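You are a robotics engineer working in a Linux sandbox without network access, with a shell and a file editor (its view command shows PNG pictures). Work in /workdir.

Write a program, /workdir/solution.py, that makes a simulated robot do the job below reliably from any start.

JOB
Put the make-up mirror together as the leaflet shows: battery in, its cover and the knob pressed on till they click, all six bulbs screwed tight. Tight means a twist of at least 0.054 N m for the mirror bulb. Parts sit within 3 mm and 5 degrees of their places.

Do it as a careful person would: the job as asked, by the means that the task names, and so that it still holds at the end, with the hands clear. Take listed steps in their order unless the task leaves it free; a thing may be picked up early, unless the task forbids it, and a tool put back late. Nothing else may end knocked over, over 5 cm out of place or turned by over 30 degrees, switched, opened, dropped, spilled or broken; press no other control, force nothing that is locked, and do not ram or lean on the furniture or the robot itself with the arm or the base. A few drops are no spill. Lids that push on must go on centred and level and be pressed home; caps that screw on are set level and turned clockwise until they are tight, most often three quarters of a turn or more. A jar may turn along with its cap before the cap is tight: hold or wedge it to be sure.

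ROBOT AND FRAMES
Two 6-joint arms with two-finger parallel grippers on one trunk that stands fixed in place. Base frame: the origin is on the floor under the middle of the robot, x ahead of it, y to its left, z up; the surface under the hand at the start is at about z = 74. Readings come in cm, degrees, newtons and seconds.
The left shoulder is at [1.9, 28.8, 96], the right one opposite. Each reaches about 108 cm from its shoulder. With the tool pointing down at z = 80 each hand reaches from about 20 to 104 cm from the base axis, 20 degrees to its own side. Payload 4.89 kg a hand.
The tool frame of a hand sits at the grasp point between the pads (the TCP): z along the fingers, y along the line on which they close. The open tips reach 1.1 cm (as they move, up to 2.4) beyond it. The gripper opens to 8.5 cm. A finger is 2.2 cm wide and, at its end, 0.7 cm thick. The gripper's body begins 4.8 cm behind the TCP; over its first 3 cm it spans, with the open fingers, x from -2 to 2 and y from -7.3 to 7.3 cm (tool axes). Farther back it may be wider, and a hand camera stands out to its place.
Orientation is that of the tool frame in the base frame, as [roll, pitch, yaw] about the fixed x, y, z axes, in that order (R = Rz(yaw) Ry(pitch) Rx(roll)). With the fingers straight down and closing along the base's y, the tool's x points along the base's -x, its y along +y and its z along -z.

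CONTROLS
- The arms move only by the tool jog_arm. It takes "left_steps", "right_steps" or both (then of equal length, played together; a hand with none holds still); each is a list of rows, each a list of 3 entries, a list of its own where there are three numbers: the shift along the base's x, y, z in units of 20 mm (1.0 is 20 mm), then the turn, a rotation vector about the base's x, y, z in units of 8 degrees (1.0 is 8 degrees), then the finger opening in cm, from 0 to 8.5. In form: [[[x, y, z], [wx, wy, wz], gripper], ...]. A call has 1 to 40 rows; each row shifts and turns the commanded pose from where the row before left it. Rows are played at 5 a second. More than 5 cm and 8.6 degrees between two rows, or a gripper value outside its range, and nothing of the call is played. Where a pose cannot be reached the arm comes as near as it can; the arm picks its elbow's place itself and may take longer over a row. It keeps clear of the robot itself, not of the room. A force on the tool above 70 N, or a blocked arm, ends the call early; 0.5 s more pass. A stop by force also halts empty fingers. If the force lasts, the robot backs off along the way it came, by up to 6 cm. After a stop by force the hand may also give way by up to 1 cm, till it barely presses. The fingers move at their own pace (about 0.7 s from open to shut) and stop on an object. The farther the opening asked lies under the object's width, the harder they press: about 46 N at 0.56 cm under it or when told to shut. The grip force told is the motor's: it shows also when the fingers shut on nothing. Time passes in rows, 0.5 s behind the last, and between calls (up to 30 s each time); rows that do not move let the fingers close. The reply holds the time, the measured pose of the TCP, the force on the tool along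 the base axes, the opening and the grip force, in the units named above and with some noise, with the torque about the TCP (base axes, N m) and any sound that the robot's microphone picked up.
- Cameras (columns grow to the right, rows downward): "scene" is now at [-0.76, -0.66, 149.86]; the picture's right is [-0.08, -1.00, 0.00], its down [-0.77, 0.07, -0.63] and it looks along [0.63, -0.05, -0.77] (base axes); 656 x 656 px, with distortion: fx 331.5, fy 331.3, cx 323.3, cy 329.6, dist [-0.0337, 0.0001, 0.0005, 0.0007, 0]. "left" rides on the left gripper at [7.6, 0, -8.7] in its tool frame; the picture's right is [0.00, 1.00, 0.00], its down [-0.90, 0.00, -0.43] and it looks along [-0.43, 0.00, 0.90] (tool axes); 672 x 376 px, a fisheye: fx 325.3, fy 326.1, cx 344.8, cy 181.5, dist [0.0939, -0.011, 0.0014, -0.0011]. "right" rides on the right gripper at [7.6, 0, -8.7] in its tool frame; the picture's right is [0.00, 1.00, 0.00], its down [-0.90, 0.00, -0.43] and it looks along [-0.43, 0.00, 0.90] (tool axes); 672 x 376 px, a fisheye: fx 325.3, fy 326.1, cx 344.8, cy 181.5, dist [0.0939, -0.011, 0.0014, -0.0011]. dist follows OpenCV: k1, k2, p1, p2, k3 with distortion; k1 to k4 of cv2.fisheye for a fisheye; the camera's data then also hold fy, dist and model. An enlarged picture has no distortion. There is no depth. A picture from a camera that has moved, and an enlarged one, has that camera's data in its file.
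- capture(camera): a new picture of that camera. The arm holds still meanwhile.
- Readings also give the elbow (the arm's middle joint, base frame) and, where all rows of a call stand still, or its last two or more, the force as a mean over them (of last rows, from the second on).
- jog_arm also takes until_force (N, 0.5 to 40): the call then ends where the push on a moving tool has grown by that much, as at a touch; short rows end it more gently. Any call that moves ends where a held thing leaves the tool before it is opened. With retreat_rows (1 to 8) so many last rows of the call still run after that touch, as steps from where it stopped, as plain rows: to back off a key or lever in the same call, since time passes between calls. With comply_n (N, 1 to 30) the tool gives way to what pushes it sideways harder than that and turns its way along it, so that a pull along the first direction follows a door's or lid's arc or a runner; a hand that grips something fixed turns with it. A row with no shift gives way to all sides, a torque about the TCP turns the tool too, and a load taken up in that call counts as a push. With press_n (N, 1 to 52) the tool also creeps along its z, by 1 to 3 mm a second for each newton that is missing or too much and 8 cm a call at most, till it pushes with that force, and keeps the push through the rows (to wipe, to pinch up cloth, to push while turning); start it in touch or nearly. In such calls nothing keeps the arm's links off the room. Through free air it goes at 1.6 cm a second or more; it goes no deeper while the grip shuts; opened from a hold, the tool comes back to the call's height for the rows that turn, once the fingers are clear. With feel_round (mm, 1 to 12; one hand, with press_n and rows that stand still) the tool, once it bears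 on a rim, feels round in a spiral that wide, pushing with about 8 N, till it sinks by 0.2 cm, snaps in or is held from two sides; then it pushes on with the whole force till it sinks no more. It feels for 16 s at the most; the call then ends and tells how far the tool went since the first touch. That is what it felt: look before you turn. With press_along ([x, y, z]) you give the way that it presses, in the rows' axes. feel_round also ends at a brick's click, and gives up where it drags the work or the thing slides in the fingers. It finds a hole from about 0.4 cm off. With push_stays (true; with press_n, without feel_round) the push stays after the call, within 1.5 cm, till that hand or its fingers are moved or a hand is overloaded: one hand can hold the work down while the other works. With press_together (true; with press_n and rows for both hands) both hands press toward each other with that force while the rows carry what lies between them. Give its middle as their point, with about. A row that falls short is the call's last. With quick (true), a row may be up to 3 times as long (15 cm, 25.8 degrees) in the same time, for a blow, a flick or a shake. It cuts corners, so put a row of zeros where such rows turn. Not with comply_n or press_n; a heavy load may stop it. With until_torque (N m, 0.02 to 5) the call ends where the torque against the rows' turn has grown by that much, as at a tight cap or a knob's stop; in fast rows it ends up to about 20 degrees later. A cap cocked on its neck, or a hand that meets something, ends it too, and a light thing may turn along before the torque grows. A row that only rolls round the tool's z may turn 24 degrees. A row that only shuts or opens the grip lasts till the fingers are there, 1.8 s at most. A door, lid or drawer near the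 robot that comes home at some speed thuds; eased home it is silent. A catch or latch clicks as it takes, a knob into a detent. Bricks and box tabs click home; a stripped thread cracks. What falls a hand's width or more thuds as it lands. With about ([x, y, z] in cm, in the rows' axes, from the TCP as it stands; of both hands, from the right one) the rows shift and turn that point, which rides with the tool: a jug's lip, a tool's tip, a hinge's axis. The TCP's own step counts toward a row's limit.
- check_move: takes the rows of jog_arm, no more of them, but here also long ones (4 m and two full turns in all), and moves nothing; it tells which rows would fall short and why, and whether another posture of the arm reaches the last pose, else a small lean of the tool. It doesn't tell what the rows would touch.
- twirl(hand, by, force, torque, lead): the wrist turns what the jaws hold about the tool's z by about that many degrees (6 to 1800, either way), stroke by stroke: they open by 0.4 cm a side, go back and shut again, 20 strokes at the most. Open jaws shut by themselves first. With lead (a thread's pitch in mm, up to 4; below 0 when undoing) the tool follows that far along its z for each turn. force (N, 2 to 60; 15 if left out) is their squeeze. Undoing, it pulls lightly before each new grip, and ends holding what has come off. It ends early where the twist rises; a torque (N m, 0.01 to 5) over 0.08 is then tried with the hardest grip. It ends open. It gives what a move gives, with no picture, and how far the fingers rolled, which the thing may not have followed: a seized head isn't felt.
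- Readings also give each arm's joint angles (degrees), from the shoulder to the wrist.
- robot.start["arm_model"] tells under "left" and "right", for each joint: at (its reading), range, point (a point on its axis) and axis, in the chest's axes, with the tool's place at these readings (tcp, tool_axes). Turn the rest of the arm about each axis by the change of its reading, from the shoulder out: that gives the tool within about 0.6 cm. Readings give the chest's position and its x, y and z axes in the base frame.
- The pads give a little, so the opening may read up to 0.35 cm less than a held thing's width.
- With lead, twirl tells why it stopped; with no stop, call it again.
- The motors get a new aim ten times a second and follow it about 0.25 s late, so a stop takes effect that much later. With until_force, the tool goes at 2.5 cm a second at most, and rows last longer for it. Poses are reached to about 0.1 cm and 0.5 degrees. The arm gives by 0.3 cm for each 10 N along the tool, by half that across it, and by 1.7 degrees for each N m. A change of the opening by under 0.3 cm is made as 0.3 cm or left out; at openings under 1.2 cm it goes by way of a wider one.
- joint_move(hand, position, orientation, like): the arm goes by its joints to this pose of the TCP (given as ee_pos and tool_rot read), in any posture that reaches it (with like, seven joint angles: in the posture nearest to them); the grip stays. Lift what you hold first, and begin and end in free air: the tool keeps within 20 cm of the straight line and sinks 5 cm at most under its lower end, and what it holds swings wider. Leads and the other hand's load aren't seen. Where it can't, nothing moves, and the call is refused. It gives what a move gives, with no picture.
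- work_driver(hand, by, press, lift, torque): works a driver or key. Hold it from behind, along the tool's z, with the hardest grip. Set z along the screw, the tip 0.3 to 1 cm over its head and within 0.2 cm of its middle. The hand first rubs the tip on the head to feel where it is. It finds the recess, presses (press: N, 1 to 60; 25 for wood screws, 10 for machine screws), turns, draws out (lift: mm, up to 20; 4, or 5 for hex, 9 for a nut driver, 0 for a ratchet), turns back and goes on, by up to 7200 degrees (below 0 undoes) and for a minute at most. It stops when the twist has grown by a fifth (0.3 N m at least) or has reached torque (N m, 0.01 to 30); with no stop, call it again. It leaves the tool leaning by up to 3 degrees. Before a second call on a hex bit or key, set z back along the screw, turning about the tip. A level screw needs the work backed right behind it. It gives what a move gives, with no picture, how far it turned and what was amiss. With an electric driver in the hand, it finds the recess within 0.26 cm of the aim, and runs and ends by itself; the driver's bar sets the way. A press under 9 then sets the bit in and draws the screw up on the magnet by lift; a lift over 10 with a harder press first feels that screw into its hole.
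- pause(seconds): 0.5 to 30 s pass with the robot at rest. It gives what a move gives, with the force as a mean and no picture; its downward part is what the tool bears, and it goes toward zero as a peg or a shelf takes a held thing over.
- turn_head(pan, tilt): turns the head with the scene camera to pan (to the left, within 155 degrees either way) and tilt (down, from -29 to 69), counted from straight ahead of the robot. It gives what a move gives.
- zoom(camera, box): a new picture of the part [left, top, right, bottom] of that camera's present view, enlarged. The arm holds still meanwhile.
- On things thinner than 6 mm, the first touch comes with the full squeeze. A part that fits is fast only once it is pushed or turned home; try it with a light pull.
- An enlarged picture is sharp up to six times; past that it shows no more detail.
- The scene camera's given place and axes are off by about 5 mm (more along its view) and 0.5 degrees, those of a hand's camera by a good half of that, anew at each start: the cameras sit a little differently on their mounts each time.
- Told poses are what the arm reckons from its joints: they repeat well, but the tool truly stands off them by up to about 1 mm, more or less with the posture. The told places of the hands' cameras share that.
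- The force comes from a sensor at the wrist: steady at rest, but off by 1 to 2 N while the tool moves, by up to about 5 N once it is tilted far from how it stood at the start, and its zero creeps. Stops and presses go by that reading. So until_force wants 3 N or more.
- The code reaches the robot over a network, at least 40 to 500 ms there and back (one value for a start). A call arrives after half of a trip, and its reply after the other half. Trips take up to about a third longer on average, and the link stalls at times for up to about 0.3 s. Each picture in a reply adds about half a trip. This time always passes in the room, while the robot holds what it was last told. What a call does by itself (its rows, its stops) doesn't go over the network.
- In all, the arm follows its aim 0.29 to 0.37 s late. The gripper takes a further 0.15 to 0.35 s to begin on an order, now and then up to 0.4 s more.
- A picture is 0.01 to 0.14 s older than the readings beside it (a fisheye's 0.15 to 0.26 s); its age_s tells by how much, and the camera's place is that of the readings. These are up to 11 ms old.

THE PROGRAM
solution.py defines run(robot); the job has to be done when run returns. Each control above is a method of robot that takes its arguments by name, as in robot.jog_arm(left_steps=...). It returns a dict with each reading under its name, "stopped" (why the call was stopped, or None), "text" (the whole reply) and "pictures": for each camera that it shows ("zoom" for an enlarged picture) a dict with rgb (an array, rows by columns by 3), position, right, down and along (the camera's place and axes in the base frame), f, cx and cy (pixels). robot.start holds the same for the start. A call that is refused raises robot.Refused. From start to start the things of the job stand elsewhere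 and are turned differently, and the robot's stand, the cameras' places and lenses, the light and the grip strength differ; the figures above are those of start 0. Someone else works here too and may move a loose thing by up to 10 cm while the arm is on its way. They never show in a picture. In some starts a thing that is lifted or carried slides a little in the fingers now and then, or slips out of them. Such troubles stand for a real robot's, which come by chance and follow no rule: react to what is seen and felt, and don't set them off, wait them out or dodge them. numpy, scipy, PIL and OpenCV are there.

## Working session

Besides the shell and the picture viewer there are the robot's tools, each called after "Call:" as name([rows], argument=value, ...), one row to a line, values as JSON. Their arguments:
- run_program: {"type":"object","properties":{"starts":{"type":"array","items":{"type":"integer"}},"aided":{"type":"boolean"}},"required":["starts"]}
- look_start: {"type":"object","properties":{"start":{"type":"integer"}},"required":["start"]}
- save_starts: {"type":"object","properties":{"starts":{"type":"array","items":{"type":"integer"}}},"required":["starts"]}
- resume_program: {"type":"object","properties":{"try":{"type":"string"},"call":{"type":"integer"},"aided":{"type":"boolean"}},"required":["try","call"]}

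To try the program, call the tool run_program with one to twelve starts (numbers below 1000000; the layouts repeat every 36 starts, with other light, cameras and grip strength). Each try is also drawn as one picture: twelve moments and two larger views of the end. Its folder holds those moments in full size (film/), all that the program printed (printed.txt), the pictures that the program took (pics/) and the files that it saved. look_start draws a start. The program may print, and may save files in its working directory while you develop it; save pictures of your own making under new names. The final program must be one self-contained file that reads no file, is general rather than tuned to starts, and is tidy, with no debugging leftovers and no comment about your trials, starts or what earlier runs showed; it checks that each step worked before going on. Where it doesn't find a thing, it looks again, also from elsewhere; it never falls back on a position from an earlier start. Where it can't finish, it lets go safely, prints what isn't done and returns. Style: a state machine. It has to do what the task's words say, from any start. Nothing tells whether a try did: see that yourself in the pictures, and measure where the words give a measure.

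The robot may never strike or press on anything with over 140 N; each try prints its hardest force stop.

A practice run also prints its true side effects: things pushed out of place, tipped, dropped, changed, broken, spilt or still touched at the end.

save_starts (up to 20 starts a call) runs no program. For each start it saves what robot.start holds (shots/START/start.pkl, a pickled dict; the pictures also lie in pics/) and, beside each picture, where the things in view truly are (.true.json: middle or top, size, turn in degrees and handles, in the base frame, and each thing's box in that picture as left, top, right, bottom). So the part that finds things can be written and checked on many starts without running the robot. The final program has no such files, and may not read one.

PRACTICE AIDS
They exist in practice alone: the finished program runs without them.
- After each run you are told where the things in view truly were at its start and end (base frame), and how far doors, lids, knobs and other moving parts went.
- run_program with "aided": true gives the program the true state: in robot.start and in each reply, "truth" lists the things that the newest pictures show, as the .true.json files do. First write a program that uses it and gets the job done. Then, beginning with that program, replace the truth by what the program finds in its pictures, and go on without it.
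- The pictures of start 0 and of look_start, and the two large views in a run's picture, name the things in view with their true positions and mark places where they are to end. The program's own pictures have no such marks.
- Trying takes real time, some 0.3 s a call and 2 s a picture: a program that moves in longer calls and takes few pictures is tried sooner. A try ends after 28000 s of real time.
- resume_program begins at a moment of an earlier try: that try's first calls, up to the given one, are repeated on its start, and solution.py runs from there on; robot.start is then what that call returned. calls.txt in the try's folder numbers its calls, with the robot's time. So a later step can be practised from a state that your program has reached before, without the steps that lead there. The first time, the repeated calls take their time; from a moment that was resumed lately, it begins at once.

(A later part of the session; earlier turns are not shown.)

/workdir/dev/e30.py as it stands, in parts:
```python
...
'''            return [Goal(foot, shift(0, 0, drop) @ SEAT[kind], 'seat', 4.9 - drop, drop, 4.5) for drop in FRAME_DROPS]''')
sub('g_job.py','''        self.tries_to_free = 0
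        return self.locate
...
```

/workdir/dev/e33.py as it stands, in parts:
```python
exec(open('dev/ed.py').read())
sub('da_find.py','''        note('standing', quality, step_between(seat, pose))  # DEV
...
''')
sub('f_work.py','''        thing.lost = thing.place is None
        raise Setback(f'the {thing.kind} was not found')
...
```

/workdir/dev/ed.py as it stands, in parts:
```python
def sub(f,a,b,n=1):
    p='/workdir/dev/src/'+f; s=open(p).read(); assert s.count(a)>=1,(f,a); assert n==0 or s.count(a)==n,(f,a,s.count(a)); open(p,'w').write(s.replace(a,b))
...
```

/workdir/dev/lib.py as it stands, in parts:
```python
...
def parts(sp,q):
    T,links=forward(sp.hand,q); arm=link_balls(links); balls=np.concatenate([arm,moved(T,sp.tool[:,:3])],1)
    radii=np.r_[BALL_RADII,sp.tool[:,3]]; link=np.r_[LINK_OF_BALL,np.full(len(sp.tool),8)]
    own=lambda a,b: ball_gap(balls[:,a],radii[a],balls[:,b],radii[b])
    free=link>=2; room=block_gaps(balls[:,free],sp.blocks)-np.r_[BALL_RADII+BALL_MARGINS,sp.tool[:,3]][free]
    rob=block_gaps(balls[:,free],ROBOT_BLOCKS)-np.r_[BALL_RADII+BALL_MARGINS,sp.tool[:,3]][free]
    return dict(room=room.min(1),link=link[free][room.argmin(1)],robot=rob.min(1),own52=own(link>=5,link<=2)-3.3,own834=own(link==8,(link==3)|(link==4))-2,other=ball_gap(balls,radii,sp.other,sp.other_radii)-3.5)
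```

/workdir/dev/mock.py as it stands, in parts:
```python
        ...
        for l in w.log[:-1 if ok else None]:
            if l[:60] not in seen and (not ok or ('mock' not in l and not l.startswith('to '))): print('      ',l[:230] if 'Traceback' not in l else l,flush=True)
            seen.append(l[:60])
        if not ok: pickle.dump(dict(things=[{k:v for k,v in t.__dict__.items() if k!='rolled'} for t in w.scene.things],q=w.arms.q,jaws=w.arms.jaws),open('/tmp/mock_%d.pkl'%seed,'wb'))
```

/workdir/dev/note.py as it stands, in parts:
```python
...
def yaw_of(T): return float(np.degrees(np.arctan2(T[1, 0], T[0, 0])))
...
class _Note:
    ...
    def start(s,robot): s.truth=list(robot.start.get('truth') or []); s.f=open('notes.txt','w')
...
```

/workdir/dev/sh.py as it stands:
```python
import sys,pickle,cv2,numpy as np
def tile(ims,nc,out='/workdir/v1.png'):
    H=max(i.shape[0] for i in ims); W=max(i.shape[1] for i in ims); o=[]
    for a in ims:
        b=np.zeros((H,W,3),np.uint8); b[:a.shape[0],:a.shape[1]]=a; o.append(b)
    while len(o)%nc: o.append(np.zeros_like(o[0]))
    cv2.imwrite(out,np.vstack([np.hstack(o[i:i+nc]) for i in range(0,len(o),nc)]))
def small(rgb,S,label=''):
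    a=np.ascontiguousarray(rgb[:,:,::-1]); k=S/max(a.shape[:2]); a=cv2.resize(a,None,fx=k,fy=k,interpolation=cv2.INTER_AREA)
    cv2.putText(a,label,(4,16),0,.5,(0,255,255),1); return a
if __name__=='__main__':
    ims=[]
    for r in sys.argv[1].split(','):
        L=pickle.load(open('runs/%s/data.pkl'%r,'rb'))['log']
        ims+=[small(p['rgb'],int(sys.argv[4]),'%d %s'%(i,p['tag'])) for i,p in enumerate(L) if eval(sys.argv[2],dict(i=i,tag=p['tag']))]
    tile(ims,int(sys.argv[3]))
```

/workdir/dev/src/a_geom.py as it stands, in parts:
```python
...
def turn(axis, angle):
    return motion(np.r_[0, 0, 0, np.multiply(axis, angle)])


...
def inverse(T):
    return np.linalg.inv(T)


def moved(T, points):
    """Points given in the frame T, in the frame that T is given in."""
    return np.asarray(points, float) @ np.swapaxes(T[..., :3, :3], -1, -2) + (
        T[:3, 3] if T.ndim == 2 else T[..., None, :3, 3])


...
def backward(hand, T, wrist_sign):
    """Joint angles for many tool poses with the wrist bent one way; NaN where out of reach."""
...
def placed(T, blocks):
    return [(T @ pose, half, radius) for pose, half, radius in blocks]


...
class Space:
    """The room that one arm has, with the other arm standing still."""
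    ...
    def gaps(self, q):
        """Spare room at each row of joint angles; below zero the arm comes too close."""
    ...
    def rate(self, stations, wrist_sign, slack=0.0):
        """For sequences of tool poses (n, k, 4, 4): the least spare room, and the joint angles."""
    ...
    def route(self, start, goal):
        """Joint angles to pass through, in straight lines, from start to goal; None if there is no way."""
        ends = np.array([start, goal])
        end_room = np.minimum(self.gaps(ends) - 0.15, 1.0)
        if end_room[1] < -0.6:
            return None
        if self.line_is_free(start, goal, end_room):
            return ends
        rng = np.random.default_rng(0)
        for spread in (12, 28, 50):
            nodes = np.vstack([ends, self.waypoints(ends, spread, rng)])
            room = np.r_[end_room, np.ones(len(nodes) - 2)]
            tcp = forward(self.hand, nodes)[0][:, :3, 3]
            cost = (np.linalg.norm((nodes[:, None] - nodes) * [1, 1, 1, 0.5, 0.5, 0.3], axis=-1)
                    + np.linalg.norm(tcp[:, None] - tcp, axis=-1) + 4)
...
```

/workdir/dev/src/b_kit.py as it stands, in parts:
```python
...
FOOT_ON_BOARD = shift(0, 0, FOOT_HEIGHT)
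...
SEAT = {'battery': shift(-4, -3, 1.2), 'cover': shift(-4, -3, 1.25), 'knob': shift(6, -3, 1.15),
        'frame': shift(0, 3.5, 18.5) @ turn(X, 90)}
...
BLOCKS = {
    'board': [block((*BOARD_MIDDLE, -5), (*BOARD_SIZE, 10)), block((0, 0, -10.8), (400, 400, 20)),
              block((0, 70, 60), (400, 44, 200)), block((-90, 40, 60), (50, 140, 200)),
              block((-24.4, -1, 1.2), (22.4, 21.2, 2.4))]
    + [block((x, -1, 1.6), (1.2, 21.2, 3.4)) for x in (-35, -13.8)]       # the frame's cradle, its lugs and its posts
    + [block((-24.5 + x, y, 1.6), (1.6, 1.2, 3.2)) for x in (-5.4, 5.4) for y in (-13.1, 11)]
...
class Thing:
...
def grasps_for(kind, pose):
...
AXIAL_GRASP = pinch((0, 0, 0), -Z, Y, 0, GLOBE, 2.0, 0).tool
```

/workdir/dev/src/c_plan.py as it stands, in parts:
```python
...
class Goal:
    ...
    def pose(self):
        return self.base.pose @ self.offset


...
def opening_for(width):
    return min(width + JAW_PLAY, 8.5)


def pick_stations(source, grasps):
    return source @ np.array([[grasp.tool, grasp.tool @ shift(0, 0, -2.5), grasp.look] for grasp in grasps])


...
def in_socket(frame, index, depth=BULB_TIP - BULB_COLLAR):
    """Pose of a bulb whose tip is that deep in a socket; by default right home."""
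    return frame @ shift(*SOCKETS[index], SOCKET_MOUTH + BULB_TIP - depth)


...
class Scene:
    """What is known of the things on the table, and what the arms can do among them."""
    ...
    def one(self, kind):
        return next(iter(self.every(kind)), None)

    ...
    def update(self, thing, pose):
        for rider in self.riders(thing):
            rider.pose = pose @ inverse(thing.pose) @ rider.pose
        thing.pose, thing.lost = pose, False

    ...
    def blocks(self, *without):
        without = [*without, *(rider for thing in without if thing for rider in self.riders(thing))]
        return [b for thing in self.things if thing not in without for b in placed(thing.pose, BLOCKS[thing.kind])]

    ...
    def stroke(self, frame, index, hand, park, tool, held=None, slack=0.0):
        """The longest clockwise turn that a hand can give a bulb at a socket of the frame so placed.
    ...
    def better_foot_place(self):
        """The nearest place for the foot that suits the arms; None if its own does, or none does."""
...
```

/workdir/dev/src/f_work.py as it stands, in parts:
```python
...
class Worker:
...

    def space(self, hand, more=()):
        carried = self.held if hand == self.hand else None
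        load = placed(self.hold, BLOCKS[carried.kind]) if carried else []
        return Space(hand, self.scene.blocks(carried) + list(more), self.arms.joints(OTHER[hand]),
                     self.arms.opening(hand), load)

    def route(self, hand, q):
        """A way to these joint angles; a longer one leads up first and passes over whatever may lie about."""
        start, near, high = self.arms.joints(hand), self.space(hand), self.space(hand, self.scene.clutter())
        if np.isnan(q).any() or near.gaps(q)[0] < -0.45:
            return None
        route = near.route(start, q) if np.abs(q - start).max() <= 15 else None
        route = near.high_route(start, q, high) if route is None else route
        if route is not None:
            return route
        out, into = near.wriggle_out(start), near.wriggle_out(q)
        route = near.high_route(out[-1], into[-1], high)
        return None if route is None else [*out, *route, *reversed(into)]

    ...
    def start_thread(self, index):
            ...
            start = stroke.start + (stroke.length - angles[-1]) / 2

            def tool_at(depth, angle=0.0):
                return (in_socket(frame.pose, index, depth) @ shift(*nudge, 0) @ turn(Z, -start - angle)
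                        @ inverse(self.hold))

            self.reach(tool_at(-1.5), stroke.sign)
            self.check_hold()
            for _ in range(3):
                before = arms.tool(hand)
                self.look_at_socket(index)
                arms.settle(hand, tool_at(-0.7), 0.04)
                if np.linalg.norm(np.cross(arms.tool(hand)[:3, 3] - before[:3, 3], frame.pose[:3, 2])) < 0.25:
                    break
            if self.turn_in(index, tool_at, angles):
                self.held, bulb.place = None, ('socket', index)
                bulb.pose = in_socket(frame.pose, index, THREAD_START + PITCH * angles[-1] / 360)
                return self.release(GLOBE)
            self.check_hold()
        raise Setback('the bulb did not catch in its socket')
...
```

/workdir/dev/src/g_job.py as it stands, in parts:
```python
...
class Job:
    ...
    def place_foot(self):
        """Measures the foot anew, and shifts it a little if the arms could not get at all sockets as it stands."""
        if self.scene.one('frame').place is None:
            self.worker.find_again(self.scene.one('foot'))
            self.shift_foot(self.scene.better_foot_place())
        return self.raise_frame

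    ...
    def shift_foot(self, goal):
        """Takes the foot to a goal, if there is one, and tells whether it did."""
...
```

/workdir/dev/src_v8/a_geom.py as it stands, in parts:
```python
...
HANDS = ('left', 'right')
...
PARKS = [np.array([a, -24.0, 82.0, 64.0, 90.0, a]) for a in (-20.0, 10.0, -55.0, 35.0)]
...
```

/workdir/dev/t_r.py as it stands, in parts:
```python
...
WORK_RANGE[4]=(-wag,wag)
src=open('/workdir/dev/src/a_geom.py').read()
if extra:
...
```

```bash
cd /workdir && cat > /tmp/e5.py <<'EOF'
exec(open('dev/ed.py').read())
sub('f_work.py','''    def space(self, hand, more=()):
        carried = self.held if hand == self.hand else None
        load = placed(self.hold, BLOCKS[carried.kind]) if carried else []
''','''    def space(self, hand, more=(), loaded=True):
        carried = self.held if hand == self.hand else None
        load = placed(self.hold, BLOCKS[carried.kind]) if carried and loaded else []
''')
sub('f_work.py','np.isnan(q).any() or near.gaps(q)[0] < -0.45:','np.isnan(q).any() or self.space(hand, loaded=False).gaps(q)[0] < -0.45:')
sub('a_geom.py','''        if end_room[1] < -0.6:
            return None
''','')
EOF
python /tmp/e5.py; sed -i 's/if l\[:60\] not in seen/if l[:14] not in seen/; s/seen.append(l\[:60\])/seen.append(l[:14] if l.startswith(("NOWAY","short")) else l)/; s/if l\[:14\] not in seen and/if l[:14] not in seen and l not in seen and/' dev/mock.py
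export OMP_NUM_THREADS=1 OPENBLAS_NUM_THREADS=1
(python dev/mock.py 0 "[33]+list(range(36,72,2))" > /tmp/m0.txt 2>&1 &) ; (python dev/mock.py 0 "range(37,72,2)" > /tmp/m1.txt 2>&1 &); sleep 570; cat /tmp/m0.txt /tmp/m1.txt
```

```text
OK   33 33 cpu 48 moves 19 foot [  0.   1. -27.]
OK   36 0 cpu 26 moves 18 foot [ 0.  0. -0.]
OK   38 2 cpu 25 moves 19 foot [ 0.  0. -0.]
OK   40 4 cpu 26 moves 18 foot [-0.  0.  0.]
OK   42 6 cpu 23 moves 19 foot [ 4. -2.  1.]
OK   44 8 cpu 26 moves 16 foot [ 0.  0. -0.]
OK   46 10 cpu 27 moves 18 foot [ 0.  0. -0.]
OK   48 12 cpu 21 moves 16 foot [ 0. -0.  0.]
OK   50 14 cpu 24 moves 18 foot [ 4. -0. 11.]
OK   52 16 cpu 25 moves 17 foot [-0.  0.  0.]
       stand_bulbs: the bulb lies differently from what was planned for
OK   54 18 cpu 22 moves 18 foot [-0. -0.  1.]
OK   56 20 cpu 29 moves 19 foot [-0.  0. -0.]
OK   58 22 cpu 52 moves 21 foot [ -0.  -0. -24.]
       stand_bulbs: the bulb lies differently from what was planned for
OK   60 24 cpu 28 moves 21 foot [ 4. -2. -0.]
OK   62 26 cpu 32 moves 21 foot [-0.  0.  0.]
       secure_bulbs: the bulb lies differently from what was planned for
OK   64 28 cpu 27 moves 21 foot [ 4. -2.  3.]
OK   66 30 cpu 21 moves 20 foot [-0.  0. -0.]
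OK   68 32 cpu 52 moves 18 foot [ -0.   0. -23.]
OK   37 1 cpu 19 moves 17 foot [ 0.  0. -0.]
OK   39 3 cpu 24 moves 18 foot [ 0. -0.  0.]
OK   41 5 cpu 24 moves 18 foot [-0.  0.  0.]
OK   43 7 cpu 24 moves 17 foot [ 0. -0.  0.]
OK   45 9 cpu 27 moves 20 foot [ 0.  0. -0.]
       stand_bulbs: the bulb lies differently from what was planned for
OK   47 11 cpu 29 moves 20 foot [4. 0. 2.]
OK   49 13 cpu 40 moves 17 foot [ -0.   0. -22.]
OK   51 15 cpu 26 moves 19 foot [ 0.  0. -0.]
OK   53 17 cpu 25 moves 20 foot [ 4. -2. -1.]
OK   55 19 cpu 21 moves 18 foot [-0.  0. -1.]
OK   57 21 cpu 19 moves 16 foot [ 0. -0. -0.]
FAIL 59 23 cpu 31 moves 18 foot [  0.   0. -21.]
       stand_bulbs: the bulb lies differently from what was planned for
       Not done: bulb 1, bulb 3, bulb 5
OK   61 25 cpu 22 moves 16 foot [-0.  0. -0.]
OK   63 27 cpu 21 moves 16 foot [-0.  0.  0.]
OK   65 29 cpu 24 moves 19 foot [ 0. -0.  0.]
OK   67 31 cpu 22 moves 19 foot [0. 0. 0.]
OK   69 33 cpu 44 moves 19 foot [  0.   1. -27.]
OK   71 35 cpu 50 moves 18 foot [ -0.  -0. -26.]
```

```bash
cd /workdir && cat > /tmp/t15.py <<'EOF'
exec(open('/workdir/dev/lib.py').read())
d=pickle.load(open('/tmp/mock_59.pkl','rb')); s=Scene(); s.things=[Thing(**t) for t in d['things']]
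fr=s.one('frame'); B=s.one('board').pose; print(B[:3,3],yaw_of(B))
for a in (-18,-20,-21,-22,-23,-24,-26,-28):
    P=B@FOOT_ON_BOARD@turn(Z,a)
    t=deepcopy(s); t.update(t.one('foot'),P); st=P@SEAT['frame']
    print(a,[[max(t.stroke(st,i,h,p,AXIAL_GRASP,slack=sl).length for h in HANDS for p in PARKS[:2]) for i in (0,2,4)] for sl in (0,.2,.5)])
EOF
python /tmp/t15.py; cat /tmp/m0.txt | tail -2
```

```text
[49.4  58.01 74.8 ] -89.76987773745127
-18 [[0.0, 0.0, 0.0], [0.0, 0.0, 0.0], [0.0, 0.0, 0.0]]
-20 [[0.0, 0.0, 0.0], [0.0, 0.0, 0.0], [0.0, 0.0, 0.0]]
-21 [[0.0, 0.0, 0.0], [0.0, 0.0, 0.0], [0.0, 0.0, 0.0]]
-22 [[0.0, 0.0, 0.0], [0.0, 0.0, 0.0], [0.0, 0.0, 0.0]]
-23 [[np.float64(285.0), np.float64(330.0), np.float64(330.0)], [np.float64(285.0), np.float64(330.0), np.float64(330.0)], [np.float64(300.0), np.float64(330.0), np.float64(330.0)]]
-24 [[np.float64(285.0), np.float64(330.0), np.float64(330.0)], [np.float64(285.0), np.float64(330.0), np.float64(330.0)], [np.float64(300.0), np.float64(330.0), np.float64(330.0)]]
-26 [[np.float64(285.0), np.float64(330.0), np.float64(330.0)], [np.float64(285.0), np.float64(330.0), np.float64(330.0)], [np.float64(285.0), np.float64(330.0), np.float64(330.0)]]
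-28 [[np.float64(285.0), np.float64(330.0), np.float64(330.0)], [np.float64(285.0), np.float64(330.0), np.float64(330.0)], [np.float64(285.0), np.float64(330.0), np.float64(330.0)]]
OK   70 34 cpu 26 moves 19 foot [-0. -0.  0.]
       stand_bulbs: the bulb lies differently from what was planned for
```

```bash
cd /workdir && cat >> /tmp/t15.py <<'EOF'
for a in (-18,-20,-21,-22,-23,-24,-26,-28):
    st=B@FOOT_ON_BOARD@turn(Z,a)@SEAT['frame']
    for h in HANDS:
      for sg in (1.,-1.):
        T=np.array([in_socket(st,i,dp)@AXIAL_GRASP for i,dp in ((0,-1.5),(4,-1.5))])
        q=backward(h,T,sg); print(a,h,sg,q[0,:5],q[1,:5])
EOF
python /tmp/t15.py | tail -32 | grep -v "nan.*nan.*nan.*nan.*nan.*nan.*nan.*nan.*nan"; sed -n 1,30p dev/src/a_geom.py >/dev/null; python - <<'EOF'
import pickle
st=pickle.load(open('/workdir/shots/0/start.pkl','rb')); m=st['arm_model']['left']; print([j['range'] for j in (m['joints'] if 'joints' in m else m)] )
EOF
```

```text
-18 left 1.0 [-80.72  28.04 130.23  68.26   8.49] [-80.72   6.42 124.23  40.64   8.49]
-18 left -1.0 [-80.72  61.63 122.61 274.25  -8.49] [-80.72  35.41 130.01 255.42  -8.49]
-18 right 1.0 [ 74.24    nan    nan    nan 177.99] [ 74.24    nan    nan    nan 177.99]
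-18 right -1.0 [  74.24     nan     nan     nan -177.99] [  74.24     nan     nan     nan -177.99]
-20 left 1.0 [-80.04  28.76 128.52  67.28   9.81] [-80.04   7.76 122.65  40.41   9.81]
-20 left -1.0 [-80.04  61.53 121.06 272.59  -9.81] [-80.04  35.91 128.31 254.22  -9.81]
-20 right 1.0 [ 74.08    nan    nan    nan 176.15] [ 74.08    nan    nan    nan 176.15]
-20 right -1.0 [  74.08     nan     nan     nan -176.15] [  74.08     nan     nan     nan -176.15]
-21 left 1.0 [-79.69  29.12 127.67  66.79  10.46] [-79.69   8.42 121.85  40.28  10.46]
-21 left -1.0 [-79.69  61.5  120.28 271.78 -10.46] [-79.69  36.17 127.46 253.63 -10.46]
-21 right 1.0 [ 74.      nan    nan    nan 175.23] [ 74.      nan    nan    nan 175.23]
-21 right -1.0 [  74.       nan     nan     nan -175.23] [  74.       nan     nan     nan -175.23]
-22 left 1.0 [-79.34  29.49 126.82  66.3   11.11] [-79.34   9.08 121.06  40.13  11.11]
-22 left -1.0 [-79.34  61.48 119.5  270.98 -11.11] [-79.34  36.43 126.61 253.04 -11.11]
-22 right 1.0 [ 73.91    nan    nan    nan 174.32] [ 73.91    nan    nan    nan 174.32]
-22 right -1.0 [  73.91     nan     nan     nan -174.32] [  73.91     nan     nan     nan -174.32]
-23 left 1.0 [-78.98  29.85 125.96  65.82  11.75] [-78.98   9.72 120.26  39.99  11.75]
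-23 left -1.0 [-78.98  61.47 118.71 270.18 -11.75] [-78.98  36.7  125.76 252.46 -11.75]
-23 right 1.0 [ 73.83    nan    nan    nan 173.4 ] [ 73.83    nan    nan    nan 173.4 ]
-23 right -1.0 [  73.83     nan     nan     nan -173.4 ] [  73.83     nan     nan     nan -173.4 ]
-24 left 1.0 [-78.63  30.22 125.11  65.33  12.4 ] [-78.63  10.37 119.46  39.83  12.4 ]
-24 left -1.0 [-78.63  61.47 117.93 269.4  -12.4 ] [-78.63  36.97 124.91 251.88 -12.4 ]
-24 right 1.0 [ 73.73    nan    nan    nan 172.5 ] [ 73.73    nan    nan    nan 172.5 ]
-24 right -1.0 [  73.73     nan     nan     nan -172.5 ] [  73.73     nan     nan     nan -172.5 ]
-26 left 1.0 [-77.91  30.96 123.41  64.37  13.68] [-77.91  11.63 117.86  39.49  13.68]
-26 left -1.0 [-77.91  61.51 116.34 267.85 -13.68] [-77.91  37.53 123.21 250.74 -13.68]
-26 right 1.0 [ 73.54    nan    nan    nan 170.69] [ 73.54    nan    nan    nan 170.69]
-26 right -1.0 [  73.54     nan     nan     nan -170.69] [  73.54     nan     nan     nan -170.69]
-28 left 1.0 [-77.18  31.71 121.7   63.41  14.95] [-77.18  12.88 116.24  39.12  14.95]
-28 left -1.0 [-77.18  61.59 114.75 266.34 -14.95] [-77.18  38.1  121.51 249.61 -14.95]
-28 right 1.0 [ 73.33    nan    nan    nan 168.9 ] [ 73.33    nan    nan    nan 168.9 ]
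-28 right -1.0 [  73.33     nan     nan     nan -168.9 ] [  73.33     nan     nan     nan -168.9 ]Traceback (most recent call last):
  File "<stdin>", line 2, in <module>
TypeError: string indices must be integers, not 'str'
```

```bash
cd /workdir && cat > /tmp/e6.py <<'EOF'
exec(open('dev/ed.py').read())
sub('g_job.py','''            self.shift_foot(self.scene.better_foot_place())
''','''            for _ in range(3):
                if not self.shift_foot(self.scene.better_foot_place()):
                    break
''')
EOF
python /tmp/e6.py; dev/build.sh
export OMP_NUM_THREADS=1 OPENBLAS_NUM_THREADS=1
(nice python dev/mock.py 0.08 "[59]+list(range(72,144))" > /tmp/m0.txt 2>&1 &)
```

```text
2471 solution.py
```

Call:
run_program(starts=[107,126,134,141,130,139])

```text
start 107: the program ran to its end; ended at 1767 s after 639 calls; force stops 0; side effects: none; picture: runs/044_start107/film.png
truly, at the start (base frame, cm): mirror battery middle [34.2, 43.8, 75.8], turned -56.0 degrees; mirror frame middle [45.0, 82.5, 78.7], turned -90.0 degrees; battery cover middle [31.1, 29.7, 76.0], turned 10.0 degrees; dimmer knob middle [41.6, 39.0, 75.6], turned 35.0 degrees; mirror bulb middle [35.5, 64.3, 76.5], turned 30.0 degrees; mirror bulb middle [65.5, 22.3, 75.7], turned -41.0 degrees; mirror bulb middle [32.1, 15.9, 75.7], turned 34.0 degrees; mirror bulb middle [62.5, 54.7, 75.7], turned -73.0 degrees; mirror bulb middle [47.4, 24.1, 76.5], turned 138.0 degrees; mirror bulb middle [53.7, 25.5, 76.6], turned -124.0 degrees; mirror foot middle [49.5, 58.0, 77.4], turned -90.0 degrees; mirror parts board middle [45.5, 59.0, 76.0], turned -90.0 degrees; mirror leaflet middle [75.5, 59.0, 87.3], turned -90.0 degrees
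truly, at the end (base frame, cm): mirror frame middle [51.9, 56.8, 91.4], turned -113.0 degrees; battery cover middle [48.4, 62.8, 77.7], turned 67.0 degrees; dimmer knob middle [44.4, 53.6, 77.5], turned 22.0 degrees; mirror bulb middle [45.9, 51.1, 94.8], turned -111.0 degrees; mirror bulb middle [51.8, 65.2, 102.6], turned 64.0 degrees; mirror bulb middle [52.2, 65.0, 87.0], turned 66.0 degrees; mirror bulb middle [45.8, 51.2, 102.6], turned -112.0 degrees; mirror bulb middle [46.1, 51.1, 87.0], turned -112.0 degrees; mirror bulb middle [52.0, 65.1, 94.8], turned 84.0 degrees
insert_battery: the battery is no longer held
The mirror is put together.

start 126: the program ran to its end; ended at 1850 s after 620 calls; force stops 0; side effects: none; picture: runs/044_start126/film.png
truly, at the start (base frame, cm): mirror battery middle [72.8, 20.5, 75.8], turned 150.0 degrees; mirror frame middle [97.2, 33.6, 78.7], turned -135.0 degrees; battery cover middle [56.4, 0.9, 76.0], turned -139.0 degrees; dimmer knob middle [73.9, 28.5, 75.6], turned 7.0 degrees; mirror bulb middle [64.4, 13.3, 76.5], turned -82.0 degrees; mirror bulb middle [62.8, -15.1, 76.5], turned 102.0 degrees; mirror bulb middle [62.2, -4.0, 76.5], turned 82.0 degrees; mirror bulb middle [92.5, 7.2, 76.5], turned 81.0 degrees; mirror bulb middle [57.6, -8.5, 76.5], turned 27.0 degrees; mirror bulb middle [70.6, -18.3, 75.7], turned 82.0 degrees
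truly, at the end (base frame, cm): mirror frame middle [84.9, 11.3, 91.4], turned -135.0 degrees; battery cover middle [83.8, 18.0, 77.7], turned -135.0 degrees; dimmer knob middle [76.8, 10.9, 77.5], turned -8.0 degrees; mirror bulb middle [87.9, 19.1, 102.6], turned 83.0 degrees; mirror bulb middle [88.0, 18.9, 94.8], turned 48.0 degrees; mirror bulb middle [88.2, 18.8, 87.0], turned -118.0 degrees; mirror bulb middle [77.1, 8.3, 102.6], turned 45.0 degrees; mirror bulb middle [77.3, 8.2, 94.8], turned 47.0 degrees; mirror bulb middle [77.4, 8.0, 87.0], turned -134.0 degrees
secure_bulbs: the bulb lies differently from what was planned for
stand_bulbs: the bulb is not where it was
stand_bulbs: the bulb lies differently from what was planned for
The mirror is put together.

start 134: the program ran to its end; ended at 2023 s after 634 calls; force stops 0; side effects: none; picture: runs/044_start134/film.png
truly, at the start (base frame, cm): mirror battery middle [73.5, 19.7, 75.8], turned 142.0 degrees; mirror frame middle [93.7, 30.0, 78.7], turned -135.0 degrees; battery cover middle [49.0, -4.9, 76.0], turned 6.0 degrees; dimmer knob middle [50.9, 7.3, 75.6], turned -33.0 degrees; mirror bulb middle [63.7, -0.7, 76.5], turned 71.0 degrees; mirror bulb middle [55.1, -28.5, 75.5], turned 64.0 degrees; mirror bulb middle [58.7, -8.6, 76.5], turned -127.0 degrees; mirror bulb middle [79.3, -6.1, 76.5], turned 106.0 degrees; mirror bulb middle [60.4, -14.3, 76.3], turned 168.0 degrees; mirror bulb middle [69.0, -17.0, 76.5], turned 84.0 degrees
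truly, at the end (base frame, cm): mirror frame middle [81.4, 7.8, 91.4], turned -135.0 degrees; battery cover middle [80.3, 14.5, 77.7], turned 45.0 degrees; dimmer knob middle [73.3, 7.4, 77.5], turned -28.0 degrees; mirror bulb middle [84.5, 15.4, 94.8], turned 40.0 degrees; mirror bulb middle [73.8, 4.6, 94.8], turned 44.0 degrees; mirror bulb middle [84.7, 15.3, 87.0], turned 47.0 degrees; mirror bulb middle [84.4, 15.6, 102.6], turned 46.0 degrees; mirror bulb middle [73.7, 4.8, 102.6], turned 45.0 degrees; mirror bulb middle [74.0, 4.5, 87.0], turned -134.0 degrees
stand_bulbs: the bulb is not where it was
The mirror is put together.

start 141: the program ran to its end; ended at 1784 s after 603 calls; force stops 0; side effects: none; picture: runs/044_start141/film.png
truly, at the start (base frame, cm): mirror battery middle [35.4, 31.1, 75.8], turned -113.0 degrees; mirror frame middle [45.0, 77.5, 78.7], turned -90.0 degrees; battery cover middle [33.2, 16.4, 75.8], turned 37.0 degrees; dimmer knob middle [39.6, 54.8, 75.6], turned -120.0 degrees; mirror bulb middle [49.3, 39.4, 76.5], turned 128.0 degrees; mirror bulb middle [56.4, 26.3, 76.5], turned -87.0 degrees; mirror bulb middle [43.7, 16.3, 75.7], turned 121.0 degrees; mirror bulb middle [60.7, 48.5, 76.5], turned 153.0 degrees; mirror bulb middle [63.0, 25.1, 75.7], turned 91.0 degrees; mirror bulb middle [41.4, 24.9, 76.5], turned 50.0 degrees; mirror foot middle [49.5, 53.0, 77.4], turned -90.0 degrees; mirror parts board middle [45.5, 54.0, 76.0], turned -90.0 degrees; mirror leaflet middle [75.7, 52.0, 87.3], turned -91.0 degrees
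truly, at the end (base frame, cm): mirror frame middle [51.3, 53.0, 91.4], turned -119.0 degrees; battery cover middle [48.3, 59.1, 77.7], turned 61.0 degrees; dimmer knob middle [43.5, 50.4, 77.5], turned -160.0 degrees; mirror bulb middle [52.3, 61.1, 87.0], turned 60.0 degrees; mirror bulb middle [52.2, 61.2, 94.8], turned -108.0 degrees; mirror bulb middle [52.0, 61.3, 102.6], turned -129.0 degrees; mirror bulb middle [44.6, 48.0, 102.6], turned 59.0 degrees; mirror bulb middle [44.8, 47.9, 94.8], turned 64.0 degrees; mirror bulb middle [45.0, 47.8, 87.0], turned 57.0 degrees
stand_bulbs: the bulb lies differently from what was planned for
The mirror is put together.

start 130: the program ran to its end; ended at 1915 s after 663 calls; force stops 0; side effects: none; picture: runs/044_start130/film.png
truly, at the start (base frame, cm): mirror battery middle [38.3, 39.1, 75.8], turned 88.0 degrees; mirror frame middle [45.0, 82.5, 78.7], turned -90.0 degrees; battery cover middle [60.7, 31.6, 76.0], turned 92.0 degrees; dimmer knob middle [31.5, 52.4, 75.6], turned -47.0 degrees; mirror bulb middle [39.0, 63.9, 76.5], turned 96.0 degrees; mirror bulb middle [54.9, 11.3, 75.7], turned -114.0 degrees; mirror bulb middle [48.0, 31.3, 76.5], turned 21.0 degrees; mirror bulb middle [64.5, 50.6, 75.7], turned 0.0 degrees; mirror bulb middle [45.4, 20.6, 75.7], turned -3.0 degrees; mirror bulb middle [53.5, 31.8, 76.5], turned 119.0 degrees; mirror foot middle [49.5, 58.0, 77.4], turned -90.0 degrees; mirror parts board middle [45.5, 59.0, 76.0], turned -90.0 degrees; mirror leaflet middle [75.5, 59.0, 87.3], turned -90.0 degrees
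truly, at the end (base frame, cm): mirror frame middle [51.6, 56.9, 91.4], turned -115.0 degrees; battery cover middle [48.2, 62.8, 77.7], turned 65.0 degrees; dimmer knob middle [44.0, 53.7, 77.5], turned -82.0 degrees; mirror bulb middle [45.7, 51.2, 87.0], turned -103.0 degrees; mirror bulb middle [45.5, 51.3, 94.8], turned 67.0 degrees; mirror bulb middle [51.6, 65.2, 102.6], turned -115.0 degrees; mirror bulb middle [45.3, 51.4, 102.6], turned -114.0 degrees; mirror bulb middle [52.0, 65.1, 87.0], turned -109.0 degrees; mirror bulb middle [51.8, 65.1, 94.8], turned 65.0 degrees
stand_bulbs: the bulb lies differently from what was planned for
stand_bulbs: the bulb lies differently from what was planned for
The mirror is put together.

start 139: the program ran to its end; ended at 1776 s after 649 calls; force stops 0; side effects: none; picture: runs/044_start139/film.png
truly, at the start (base frame, cm): mirror battery middle [83.8, 18.4, 75.8], turned 59.0 degrees; mirror frame middle [107.8, 30.0, 78.7], turned -135.0 degrees; battery cover middle [67.1, -3.9, 76.0], turned -171.0 degrees; dimmer knob middle [75.2, 18.7, 75.6], turned -134.0 degrees; mirror bulb middle [75.3, 2.3, 76.5], turned 129.0 degrees; mirror bulb middle [62.1, 1.6, 76.5], turned -92.0 degrees; mirror bulb middle [71.8, -15.6, 76.5], turned 64.0 degrees; mirror bulb middle [82.3, -8.8, 76.5], turned -62.0 degrees; mirror bulb middle [77.7, -19.3, 76.6], turned -127.0 degrees; mirror bulb middle [90.0, -25.1, 75.7], turned 107.0 degrees
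truly, at the end (base frame, cm): mirror frame middle [95.5, 7.7, 91.4], turned -135.0 degrees; battery cover middle [94.4, 14.5, 77.7], turned -135.0 degrees; dimmer knob middle [87.3, 7.4, 77.5], turned -128.0 degrees; mirror bulb middle [88.0, 4.4, 87.0], turned -86.0 degrees; mirror bulb middle [98.7, 15.2, 87.0], turned 41.0 degrees; mirror bulb middle [98.4, 15.5, 102.6], turned -134.0 degrees; mirror bulb middle [98.5, 15.4, 94.8], turned -135.0 degrees; mirror bulb middle [87.8, 4.6, 94.8], turned 49.0 degrees; mirror bulb middle [87.7, 4.7, 102.6], turned 43.0 degrees
insert_battery: the battery is not where it was
raise_frame: the frame lies differently from what was planned for
The mirror is put together.
```

```bash
cd /workdir; grep -c ^OK /tmp/m0.txt; grep -v "lies differently from what" /tmp/m0.txt | grep -B1 -A6 "^FAIL\|^   " | grep -v "^--" | cut -c1-220 | head -120
```

```text
71
OK   100 28 cpu 36 moves 22 foot [ 4. -2.  0.]
FAIL 101 29 cpu 21 moves 2 foot [ 0.  0. -0.]
       press_knob: the knob cannot be reached
       Not done: knob, frame, bulb 1, bulb 2, bulb 3, bulb 4, bulb 5, bulb 6
OK   102 30 cpu 28 moves 22 foot [-0. -0.  1.]
OK   103 31 cpu 20 moves 20 foot [-0.  0. -0.]
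OK   104 32 cpu 49 moves 20 foot [ -0.  -0. -25.]
OK   105 33 cpu 65 moves 25 foot [ -0.   1. -28.]
OK   106 34 cpu 28 moves 18 foot [-0. -0. -0.]
OK   107 35 cpu 49 moves 18 foot [ -0.   0. -24.]
OK   136 28 cpu 30 moves 21 foot [ 4. -2. -1.]
FAIL 137 29 cpu 21 moves 2 foot [ 0.  0. -0.]
       press_knob: the knob cannot be reached
       Not done: knob, frame, bulb 1, bulb 2, bulb 3, bulb 4, bulb 5, bulb 6
OK   138 30 cpu 28 moves 21 foot [-0. -0. -0.]
OK   139 31 cpu 26 moves 23 foot [ 0. -0.  0.]
OK   140 32 cpu 54 moves 19 foot [ -0.   0. -25.]
OK   141 33 cpu 71 moves 24 foot [ -0.   1. -29.]
OK   142 34 cpu 29 moves 21 foot [ 0.  0. -0.]
OK   143 35 cpu 67 moves 25 foot [ -0.   0. -24.]
```

```bash
cd /workdir && for s in 107 126 134 141; do echo == $s; grep -v TEXT runs/044_start$s/notes.txt | grep "take\|SETBACK\|again\|strayed\|back out" | head -22 | cut -c1-150; done
```

```text
== 107
82 c41 take bulb left 1.34 1.00 1.00 -20.00 ('ring', 5)
94 c44 again bulb 0.78 [0.16 0.10 0.01 -0.87 -3.96 2.00] #17
122 c58 take battery left 0.64 0.40 1.00 -20.00 seat
132 c61 again battery 0.90 [0.15 0.11 0.00 0.00 0.00 0.23] #21
145 c67 SETBACK insert_battery the battery is no longer held
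150 c71 take battery left 0.18 0.00 1.00 -20.00 seat
158 c74 again battery 0.86 [-0.01 -0.07 0.00 -0.00 -0.00 0.51] #24
185 c90 take cover left 0.73 0.40 1.00 -20.00 seat
193 c93 again cover 0.91 [0.20 0.04 0.00 0.00 -0.00 0.09] #28
242 c119 take knob left 0.14 0.00 1.00 -20.00 seat
251 c122 again knob 0.79 [0.13 0.02 -0.00 0.00 -0.00 -0.00] #38
292 c144 take bulb left 0.53 0.05 1.00 -20.00 ('ring', 1)
301 c147 again bulb 0.69 [0.14 -0.06 -0.08 -3.81 -3.96 2.84] #42
332 c162 take bulb left 1.30 0.40 1.00 -20.00 ('ring', 2)
345 c165 again bulb 0.78 [-0.21 0.11 -0.01 -1.20 0.42 -2.22] #46
374 c179 take bulb left 1.53 0.50 -1.00 -20.00 ('ring', 3)
386 c182 again bulb 0.74 [-0.04 0.75 0.12 0.96 2.53 0.34] #50
419 c198 take bulb left 3.20 2.55 1.00 -20.00 ('ring', 1)
424 c200 again bulb 0.63 [0.07 0.10 0.11 3.56 5.37 -0.64] #56
453 c213 take bulb left 2.22 1.55 1.00 -20.00 None
460 c215 again bulb 0.68 [0.13 0.11 -0.00 1.75 -1.28 0.08] #60
484 c228 take bulb left 0.81 0.15 1.00 -20.00 ('ring', 0)
== 126
87 c39 take bulb right 2.86 1.50 1.00 -20.00 ('ring', 2)
104 c43 again bulb 0.73 [-0.04 0.10 0.10 -3.14 -3.97 -0.10] #15
137 c57 take bulb left 1.55 0.60 1.00 -20.00 ('ring', 1)
153 c61 again bulb 0.77 [-0.58 0.41 0.03 0.22 1.11 0.21] #21
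153 c61 SETBACK secure_bulbs the bulb lies differently from what was planned for
153 c61 take battery left 0.27 0.00 1.00 -20.00 seat
162 c64 again battery 0.87 [0.19 0.02 0.00 0.00 0.00 0.07] #22
191 c77 take cover left 0.29 0.00 1.00 -20.00 seat
202 c80 again cover 0.90 [0.04 0.04 0.00 -0.00 -0.00 0.11] #26
248 c101 take knob left 0.17 0.00 1.00 -20.00 seat
255 c104 again knob 0.84 [0.14 -0.01 0.00 -0.00 0.00 0.00] #30
299 c125 take bulb right 0.57 0.15 1.00 -20.00 ('ring', 4)
314 c128 again bulb 0.73 [-0.20 0.10 -0.05 1.67 4.66 -2.71] #34
346 c142 take bulb left 0.76 0.40 1.00 -20.00 ('ring', 3)
362 c146 again bulb 0.77 [0.84 0.11 0.12 1.86 -0.94 0.16] #38
391 c158 take bulb right 2.73 1.20 1.00 -20.00 ('ring', 1)
404 c161 again bulb 0.14 [0.24 -0.17 -0.10 -5.63 -0.00 -17.78] #42
404 c161 SETBACK stand_bulbs the bulb is not where it was
411 c165 take bulb right 0.75 0.40 1.00 -20.00 ('ring', 1)
419 c168 again bulb 0.67 [-0.00 -0.08 0.09 -1.79 -1.16 0.21] #45
452 c182 take bulb left 2.80 1.10 1.00 -20.00 ('ring', 0)
466 c185 again bulb 0.78 [0.00 -0.02 -0.04 1.82 1.94 0.18] #49
== 134
126 c45 take battery left 0.25 0.00 1.00 -20.00 seat
138 c48 again battery 0.87 [0.19 -0.04 0.00 0.00 0.00 -0.17] #11
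171 c62 take cover left 0.28 0.00 1.00 -20.00 seat
184 c65 again cover 0.85 [0.09 -0.02 0.00 0.00 -0.00 -0.20] #15
235 c86 take knob left 0.26 0.00 1.00 -20.00 seat
242 c89 again knob 0.74 [0.14 -0.16 0.00 -0.00 -0.00 -0.00] #19
278 c103 stopped stopped in row 2 (left hand): it sank and bears again, or is held from two sides; the commanded pose is now the measured one
307 c116 take bulb right 0.37 0.05 1.00 -20.00 ('ring', 4)
325 c120 again bulb 0.72 [-0.04 0.05 0.04 3.12 -1.66 2.97] #23
362 c136 take bulb right 0.74 0.40 1.00 -20.00 ('ring', 1)
371 c138 again bulb 0.73 [-0.04 0.12 0.07 -1.17 1.53 0.30] #29
406 c152 take bulb left 1.18 0.70 1.00 -20.00 ('ring', 2)
423 c156 again bulb 0.73 [0.07 -0.05 0.08 2.67 0.17 0.52] #33
458 c170 take bulb right 1.92 0.60 1.00 -20.00 ('ring', 3)
473 c173 again bulb 0.75 [0.06 0.28 0.04 3.15 0.54 -2.99] #37
507 c186 take bulb left 7.77 6.90 1.00 -20.00 None
522 c189 again bulb 0.80 [0.16 0.06 0.12 1.01 1.11 0.47] #41
558 c206 take bulb left 0.31 0.05 1.00 -20.00 ('ring', 0)
565 c208 again bulb 0.69 [-0.43 0.34 0.06 -1.30 -3.58 5.26] #43
620 c226 take bulb left 6.73 6.60 1.00 -20.00 None
630 c229 again bulb 0.69 [0.08 0.08 0.03 -0.39 -0.58 0.34] #47
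660 c242 take bulb right 0.76 0.15 1.00 -20.00 ('ring', 5)
== 141
58 c31 take bulb left 1.33 0.35 1.00 -20.00 ('ring', 0)
77 c34 again bulb 0.71 [0.14 0.12 -0.08 2.53 -4.63 1.38] #11
103 c45 take battery left 0.21 0.00 1.00 -20.00 seat
109 c48 again battery 0.89 [-0.13 -0.66 0.00 -0.00 0.00 0.88] #15
135 c61 take cover left 0.26 0.00 1.00 -20.00 seat
144 c64 again cover 0.80 [0.13 0.72 0.70 1.23 0.68 -0.12] #19
188 c86 take knob left 0.13 0.00 1.00 -20.00 seat
196 c89 again knob 0.79 [0.18 0.00 -0.00 -0.00 -0.00 0.00] #23
238 c111 take bulb left 0.57 0.05 1.00 -20.00 ('ring', 2)
247 c114 again bulb 0.69 [0.18 -0.03 -0.05 -2.37 -0.26 0.35] #27
273 c125 take bulb left 1.42 0.50 -1.00 -20.00 ('ring', 4)
284 c128 again bulb 0.76 [0.04 0.84 0.06 -0.38 4.22 0.64] #31
317 c144 take bulb left 1.69 0.70 1.00 -20.00 ('ring', 5)
328 c147 again bulb 0.77 [0.46 0.76 -0.06 1.25 -4.43 0.27] #37
358 c161 take bulb left 5.11 3.40 1.00 -20.00 ('ring', 3)
366 c163 again bulb 0.74 [-0.52 -0.45 0.02 -3.60 0.48 0.60] #41
366 c163 SETBACK stand_bulbs the bulb lies differently from what was planned for
366 c163 take bulb left 2.63 2.05 1.00 -20.00 None
375 c165 again bulb 0.65 [-0.04 -0.09 0.07 -4.71 -2.69 -1.83] #42
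404 c180 take bulb right 1.10 0.70 1.00 -20.00 ('ring', 1)
418 c184 again bulb 0.63 [0.59 -0.02 0.01 0.67 -5.16 -0.14] #45
444 c196 take bulb left 2.75 1.55 1.00 -20.00 None
```

```bash
cd /workdir && cat > /tmp/t16.py <<'EOF'
exec(open('/workdir/dev/lib.py').read())
L=pickle.load(open('dev/layouts2.pkl','rb'))
for seed in (101,137):
    d=pickle.load(open('/tmp/mock_%d.pkl'%seed,'rb')); s=Scene(); s.things=[Thing(**t) for t in d['things']]
    B=s.one('board').pose; print(B[:3,3],yaw_of(B))
    for t in s.things[1:]: print('  ',t.kind,t.place,moved(inverse(B),t.pose[:3,3]),t.pose[:3,3],round(yaw_of(t.pose)-yaw_of(B)))
    k=s.one('knob') or Thing(*[t for t in L[29] if t[0]=='knob'][0])
    if k not in s.things: s.things.append(k); print('knob',moved(inverse(B),k.pose[:3,3]),k.pose[:3,3])
    G=grasps_for('knob',k.pose)
    for h in HANDS:
        sp=Space(h,s.blocks(k),PARKS[0],opening_for(2.6))
        st=pick_stations(k.pose,G)
        for sg in (1.,-1.):
            room,q=sp.rate(st,sg,3); i=np.argmax(room); print(h,sg,room[i]-3,q[i,0],G[i].dislike, {a:np.round(v,2) for a,v in parts(sp,q[i]).items()} if np.isfinite(room[i]) else '')
EOF
python /tmp/t16.py
```

```text
[54.52 17.99 74.8 ] -89.97613336892731
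   foot None [-0.03  0.    1.6 ] [54.52 18.03 76.4 ] 0
   frame None [-24.5  -1.    3.3] [53.51 42.49 78.1 ] 0
   leaflet None [-0.58 25.54 -0.8 ] [80.06 18.59 74.  ] 1
   cover seat [-4.03 -3.    2.85] [51.53 22.03 77.65] 180
   battery seat [-4.03 -3.    2.8 ] [51.53 22.03 77.6 ] 180
   bulb None [19.88  0.79  1.65] [55.32 -1.89 76.45] 160
   bulb None [30.96 -7.08  1.68] [ 47.46 -12.96  76.48] 68
   bulb None [14.24 -5.14  1.6 ] [49.39  3.75 76.4 ] 175
   bulb None [9.54 9.99 1.68] [64.51  8.46 76.48] -8
   bulb None [23.9  10.01  1.66] [64.54 -5.91 76.46] -16
   bulb None [36.69 20.88  0.99] [ 75.42 -18.69  75.79] 176
knob [-19.27 -14.53   0.85] [39.99 37.26 75.65]
left 1.0 -0.1365493893623353 [-11.97  10.12 155.5  177.05  93.69  17.66] 1.1 {'room': array([-0.14,  0.22,  2.62]), 'link': array([8, 8, 8]), 'robot': array([5.49, 5.5 , 5.5 ]), 'own52': array([3.07, 3.33, 4.08]), 'own834': array([9.04, 9.04, 9.02]), 'other': array([38.24, 38.22, 35.38])}
left -1.0 0.045243358612060636 [  -7.39   14.63  132.69   -9.39  -99.35 -159.32] 1.5333333333333332 {'room': array([0.05, 0.84, 2.92]), 'link': array([8, 8, 8]), 'robot': array([5.52, 5.52, 5.53]), 'own52': array([7.03, 6.77, 6.71]), 'own834': array([8.3 , 8.25, 8.18]), 'other': array([38.09, 38.07, 38.06])}
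right 1.0 0.045243358612060636 [ 61.82  56.33  69.73 147.67 102.87  29.35] 1.5333333333333332 {'room': array([0.05, 0.84, 2.92]), 'link': array([8, 8, 8]), 'robot': array([5.4, 5.4, 5.4]), 'own52': array([26.38, 26.36, 26.34]), 'own834': array([7.83, 7.81, 7.79]), 'other': array([1.23, 0.82, 0.9 ])}
right -1.0 -inf [ 57.85    nan    nan    nan -90.   -32.15] 0.0 
[54.52 17.99 74.8 ] -89.97613336892731
   foot None [-0.03  0.    1.6 ] [54.52 18.03 76.4 ] 0
   frame None [-24.5  -1.    3.3] [53.51 42.49 78.1 ] 0
   leaflet None [-0.97 25.52 -0.8 ] [80.05 18.98 74.  ] 0
   cover seat [-4.03 -3.    2.85] [51.53 22.03 77.65] 180
   battery seat [-4.03 -3.    2.8 ] [51.53 22.03 77.6 ] 180
   bulb None [19.85  0.92  1.65] [55.45 -1.86 76.45] 158
   bulb None [31.1  -7.15  1.68] [ 47.39 -13.11  76.48] 69
   bulb None [14.37 -5.16  1.6 ] [49.37  3.62 76.4 ] 178
   bulb None [ 9.51 10.07  1.68] [64.59  8.49 76.48] -11
   bulb None [23.67 10.19  1.66] [64.72 -5.67 76.46] -20
   bulb None [36.74 20.86  0.99] [ 75.4  -18.74  75.79] 174
knob [-19.27 -14.53   0.85] [39.99 37.26 75.65]
left 1.0 -0.1365493893623353 [-11.97  10.12 155.5  177.05  93.69  17.66] 1.1 {'room': array([-0.14,  0.22,  2.62]), 'link': array([8, 8, 8]), 'robot': array([5.49, 5.5 , 5.5 ]), 'own52': array([3.07, 3.33, 4.08]), 'own834': array([9.04, 9.04, 9.02]), 'other': array([38.24, 38.22, 35.38])}
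left -1.0 0.045243358612060636 [  -7.39   14.63  132.69   -9.39  -99.35 -159.32] 1.5333333333333332 {'room': array([0.05, 0.84, 2.92]), 'link': array([8, 8, 8]), 'robot': array([5.52, 5.52, 5.53]), 'own52': array([7.03, 6.77, 6.71]), 'own834': array([8.3 , 8.25, 8.18]), 'other': array([38.09, 38.07, 38.06])}
right 1.0 0.045243358612060636 [ 61.82  56.33  69.73 147.67 102.87  29.35] 1.5333333333333332 {'room': array([0.05, 0.84, 2.92]), 'link': array([8, 8, 8]), 'robot': array([5.4, 5.4, 5.4]), 'own52': array([26.38, 26.36, 26.34]), 'own834': array([7.83, 7.81, 7.79]), 'other': array([1.23, 0.82, 0.9 ])}
right -1.0 -inf [ 57.85    nan    nan    nan -90.   -32.15] 0.0 
```

```bash
cd /workdir && ls -d runs/*start29 runs/*start65 runs/*start2009 2>/dev/null; python - <<'EOF'
exec(open('/workdir/dev/lib.py').read())
import json
for n in range(1000,2100):
    if n%36==29 and glob.glob('runs/*start%d'%n): print(glob.glob('runs/*start%d'%n))
for f in glob.glob('shots/29/pics/*.true.json'):
    for t in json.load(open(f))['things']:
        if t['name'] in('dimmer knob','mirror foot'): print(f,t)
EOF
ls runs/*start29/ runs/*start29/pics | head -60
```

```text
runs/030_start29
runs/033_start29
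runs/034_start29
shots/29/pics/000_scene.true.json {'name': 'dimmer knob', 'centre': [39.9, 37.2, 75.6], 'size': [2.6, 2.6, 1.7], 'yaw': -41.0, 'tilt': 0, 'foot_top_z': [74.8, 76.5], 'box': [228, 344, 239, 355]}
shots/29/pics/000_scene.true.json {'name': 'mirror foot', 'centre': [54.5, 18.0, 77.4], 'size': [20.0, 13.5, 5.2], 'yaw': -90.0, 'tilt': 0, 'foot_top_z': [74.8, 80.0], 'box': [279, 296, 359, 350]}
shots/29/pics/000_right.true.json {'name': 'dimmer knob', 'centre': [39.9, 37.2, 75.6], 'size': [2.6, 2.6, 1.7], 'yaw': -41.0, 'tilt': 0, 'foot_top_z': [74.8, 76.5]}
shots/29/pics/000_right.true.json {'name': 'mirror foot', 'centre': [54.5, 18.0, 77.4], 'size': [20.0, 13.5, 5.2], 'yaw': -90.0, 'tilt': 0, 'foot_top_z': [74.8, 80.0], 'box': [638, -57, 745, 89]}
shots/29/pics/000_left.true.json {'name': 'dimmer knob', 'centre': [39.9, 37.2, 75.6], 'size': [2.6, 2.6, 1.7], 'yaw': -41.0, 'tilt': 0, 'foot_top_z': [74.8, 76.5], 'box': [501, -23, 536, 10]}
shots/29/pics/000_left.true.json {'name': 'mirror foot', 'centre': [54.5, 18.0, 77.4], 'size': [20.0, 13.5, 5.2], 'yaw': -90.0, 'tilt': 0, 'foot_top_z': [74.8, 80.0], 'box': [216, 66, 425, 197]}
runs/030_start29/:
calls.txt
film
film.png
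pics
printed.txt
solution.py

runs/030_start29/pics:
000_left.json
000_left.png
000_right.json
000_right.png
000_scene.json
000_scene.png
005_left.json
005_left.png
007_right.json
007_right.png
010_right.json
010_right.png
013_right.json
013_right.png
016_right.json
016_right.png
021_left.json
021_left.png
024_left.json
024_left.png
027_left.json
027_left.png
030_left.json
030_left.png
031_zoom.json
031_zoom.png
032_zoom.json
032_zoom.png
033_zoom.json
033_zoom.png
034_zoom.json
034_zoom.png
035_zoom.json
035_zoom.png
036_zoom.json
036_zoom.png
038_zoom.json
038_zoom.png
039_zoom.json
039_zoom.png
040_zoom.json
040_zoom.png
043_left.json
043_left.png
044_zoom.json
044_zoom.png
045_zoom.json
045_zoom.png
046_zoom.json
046_zoom.png
049_left.json
```

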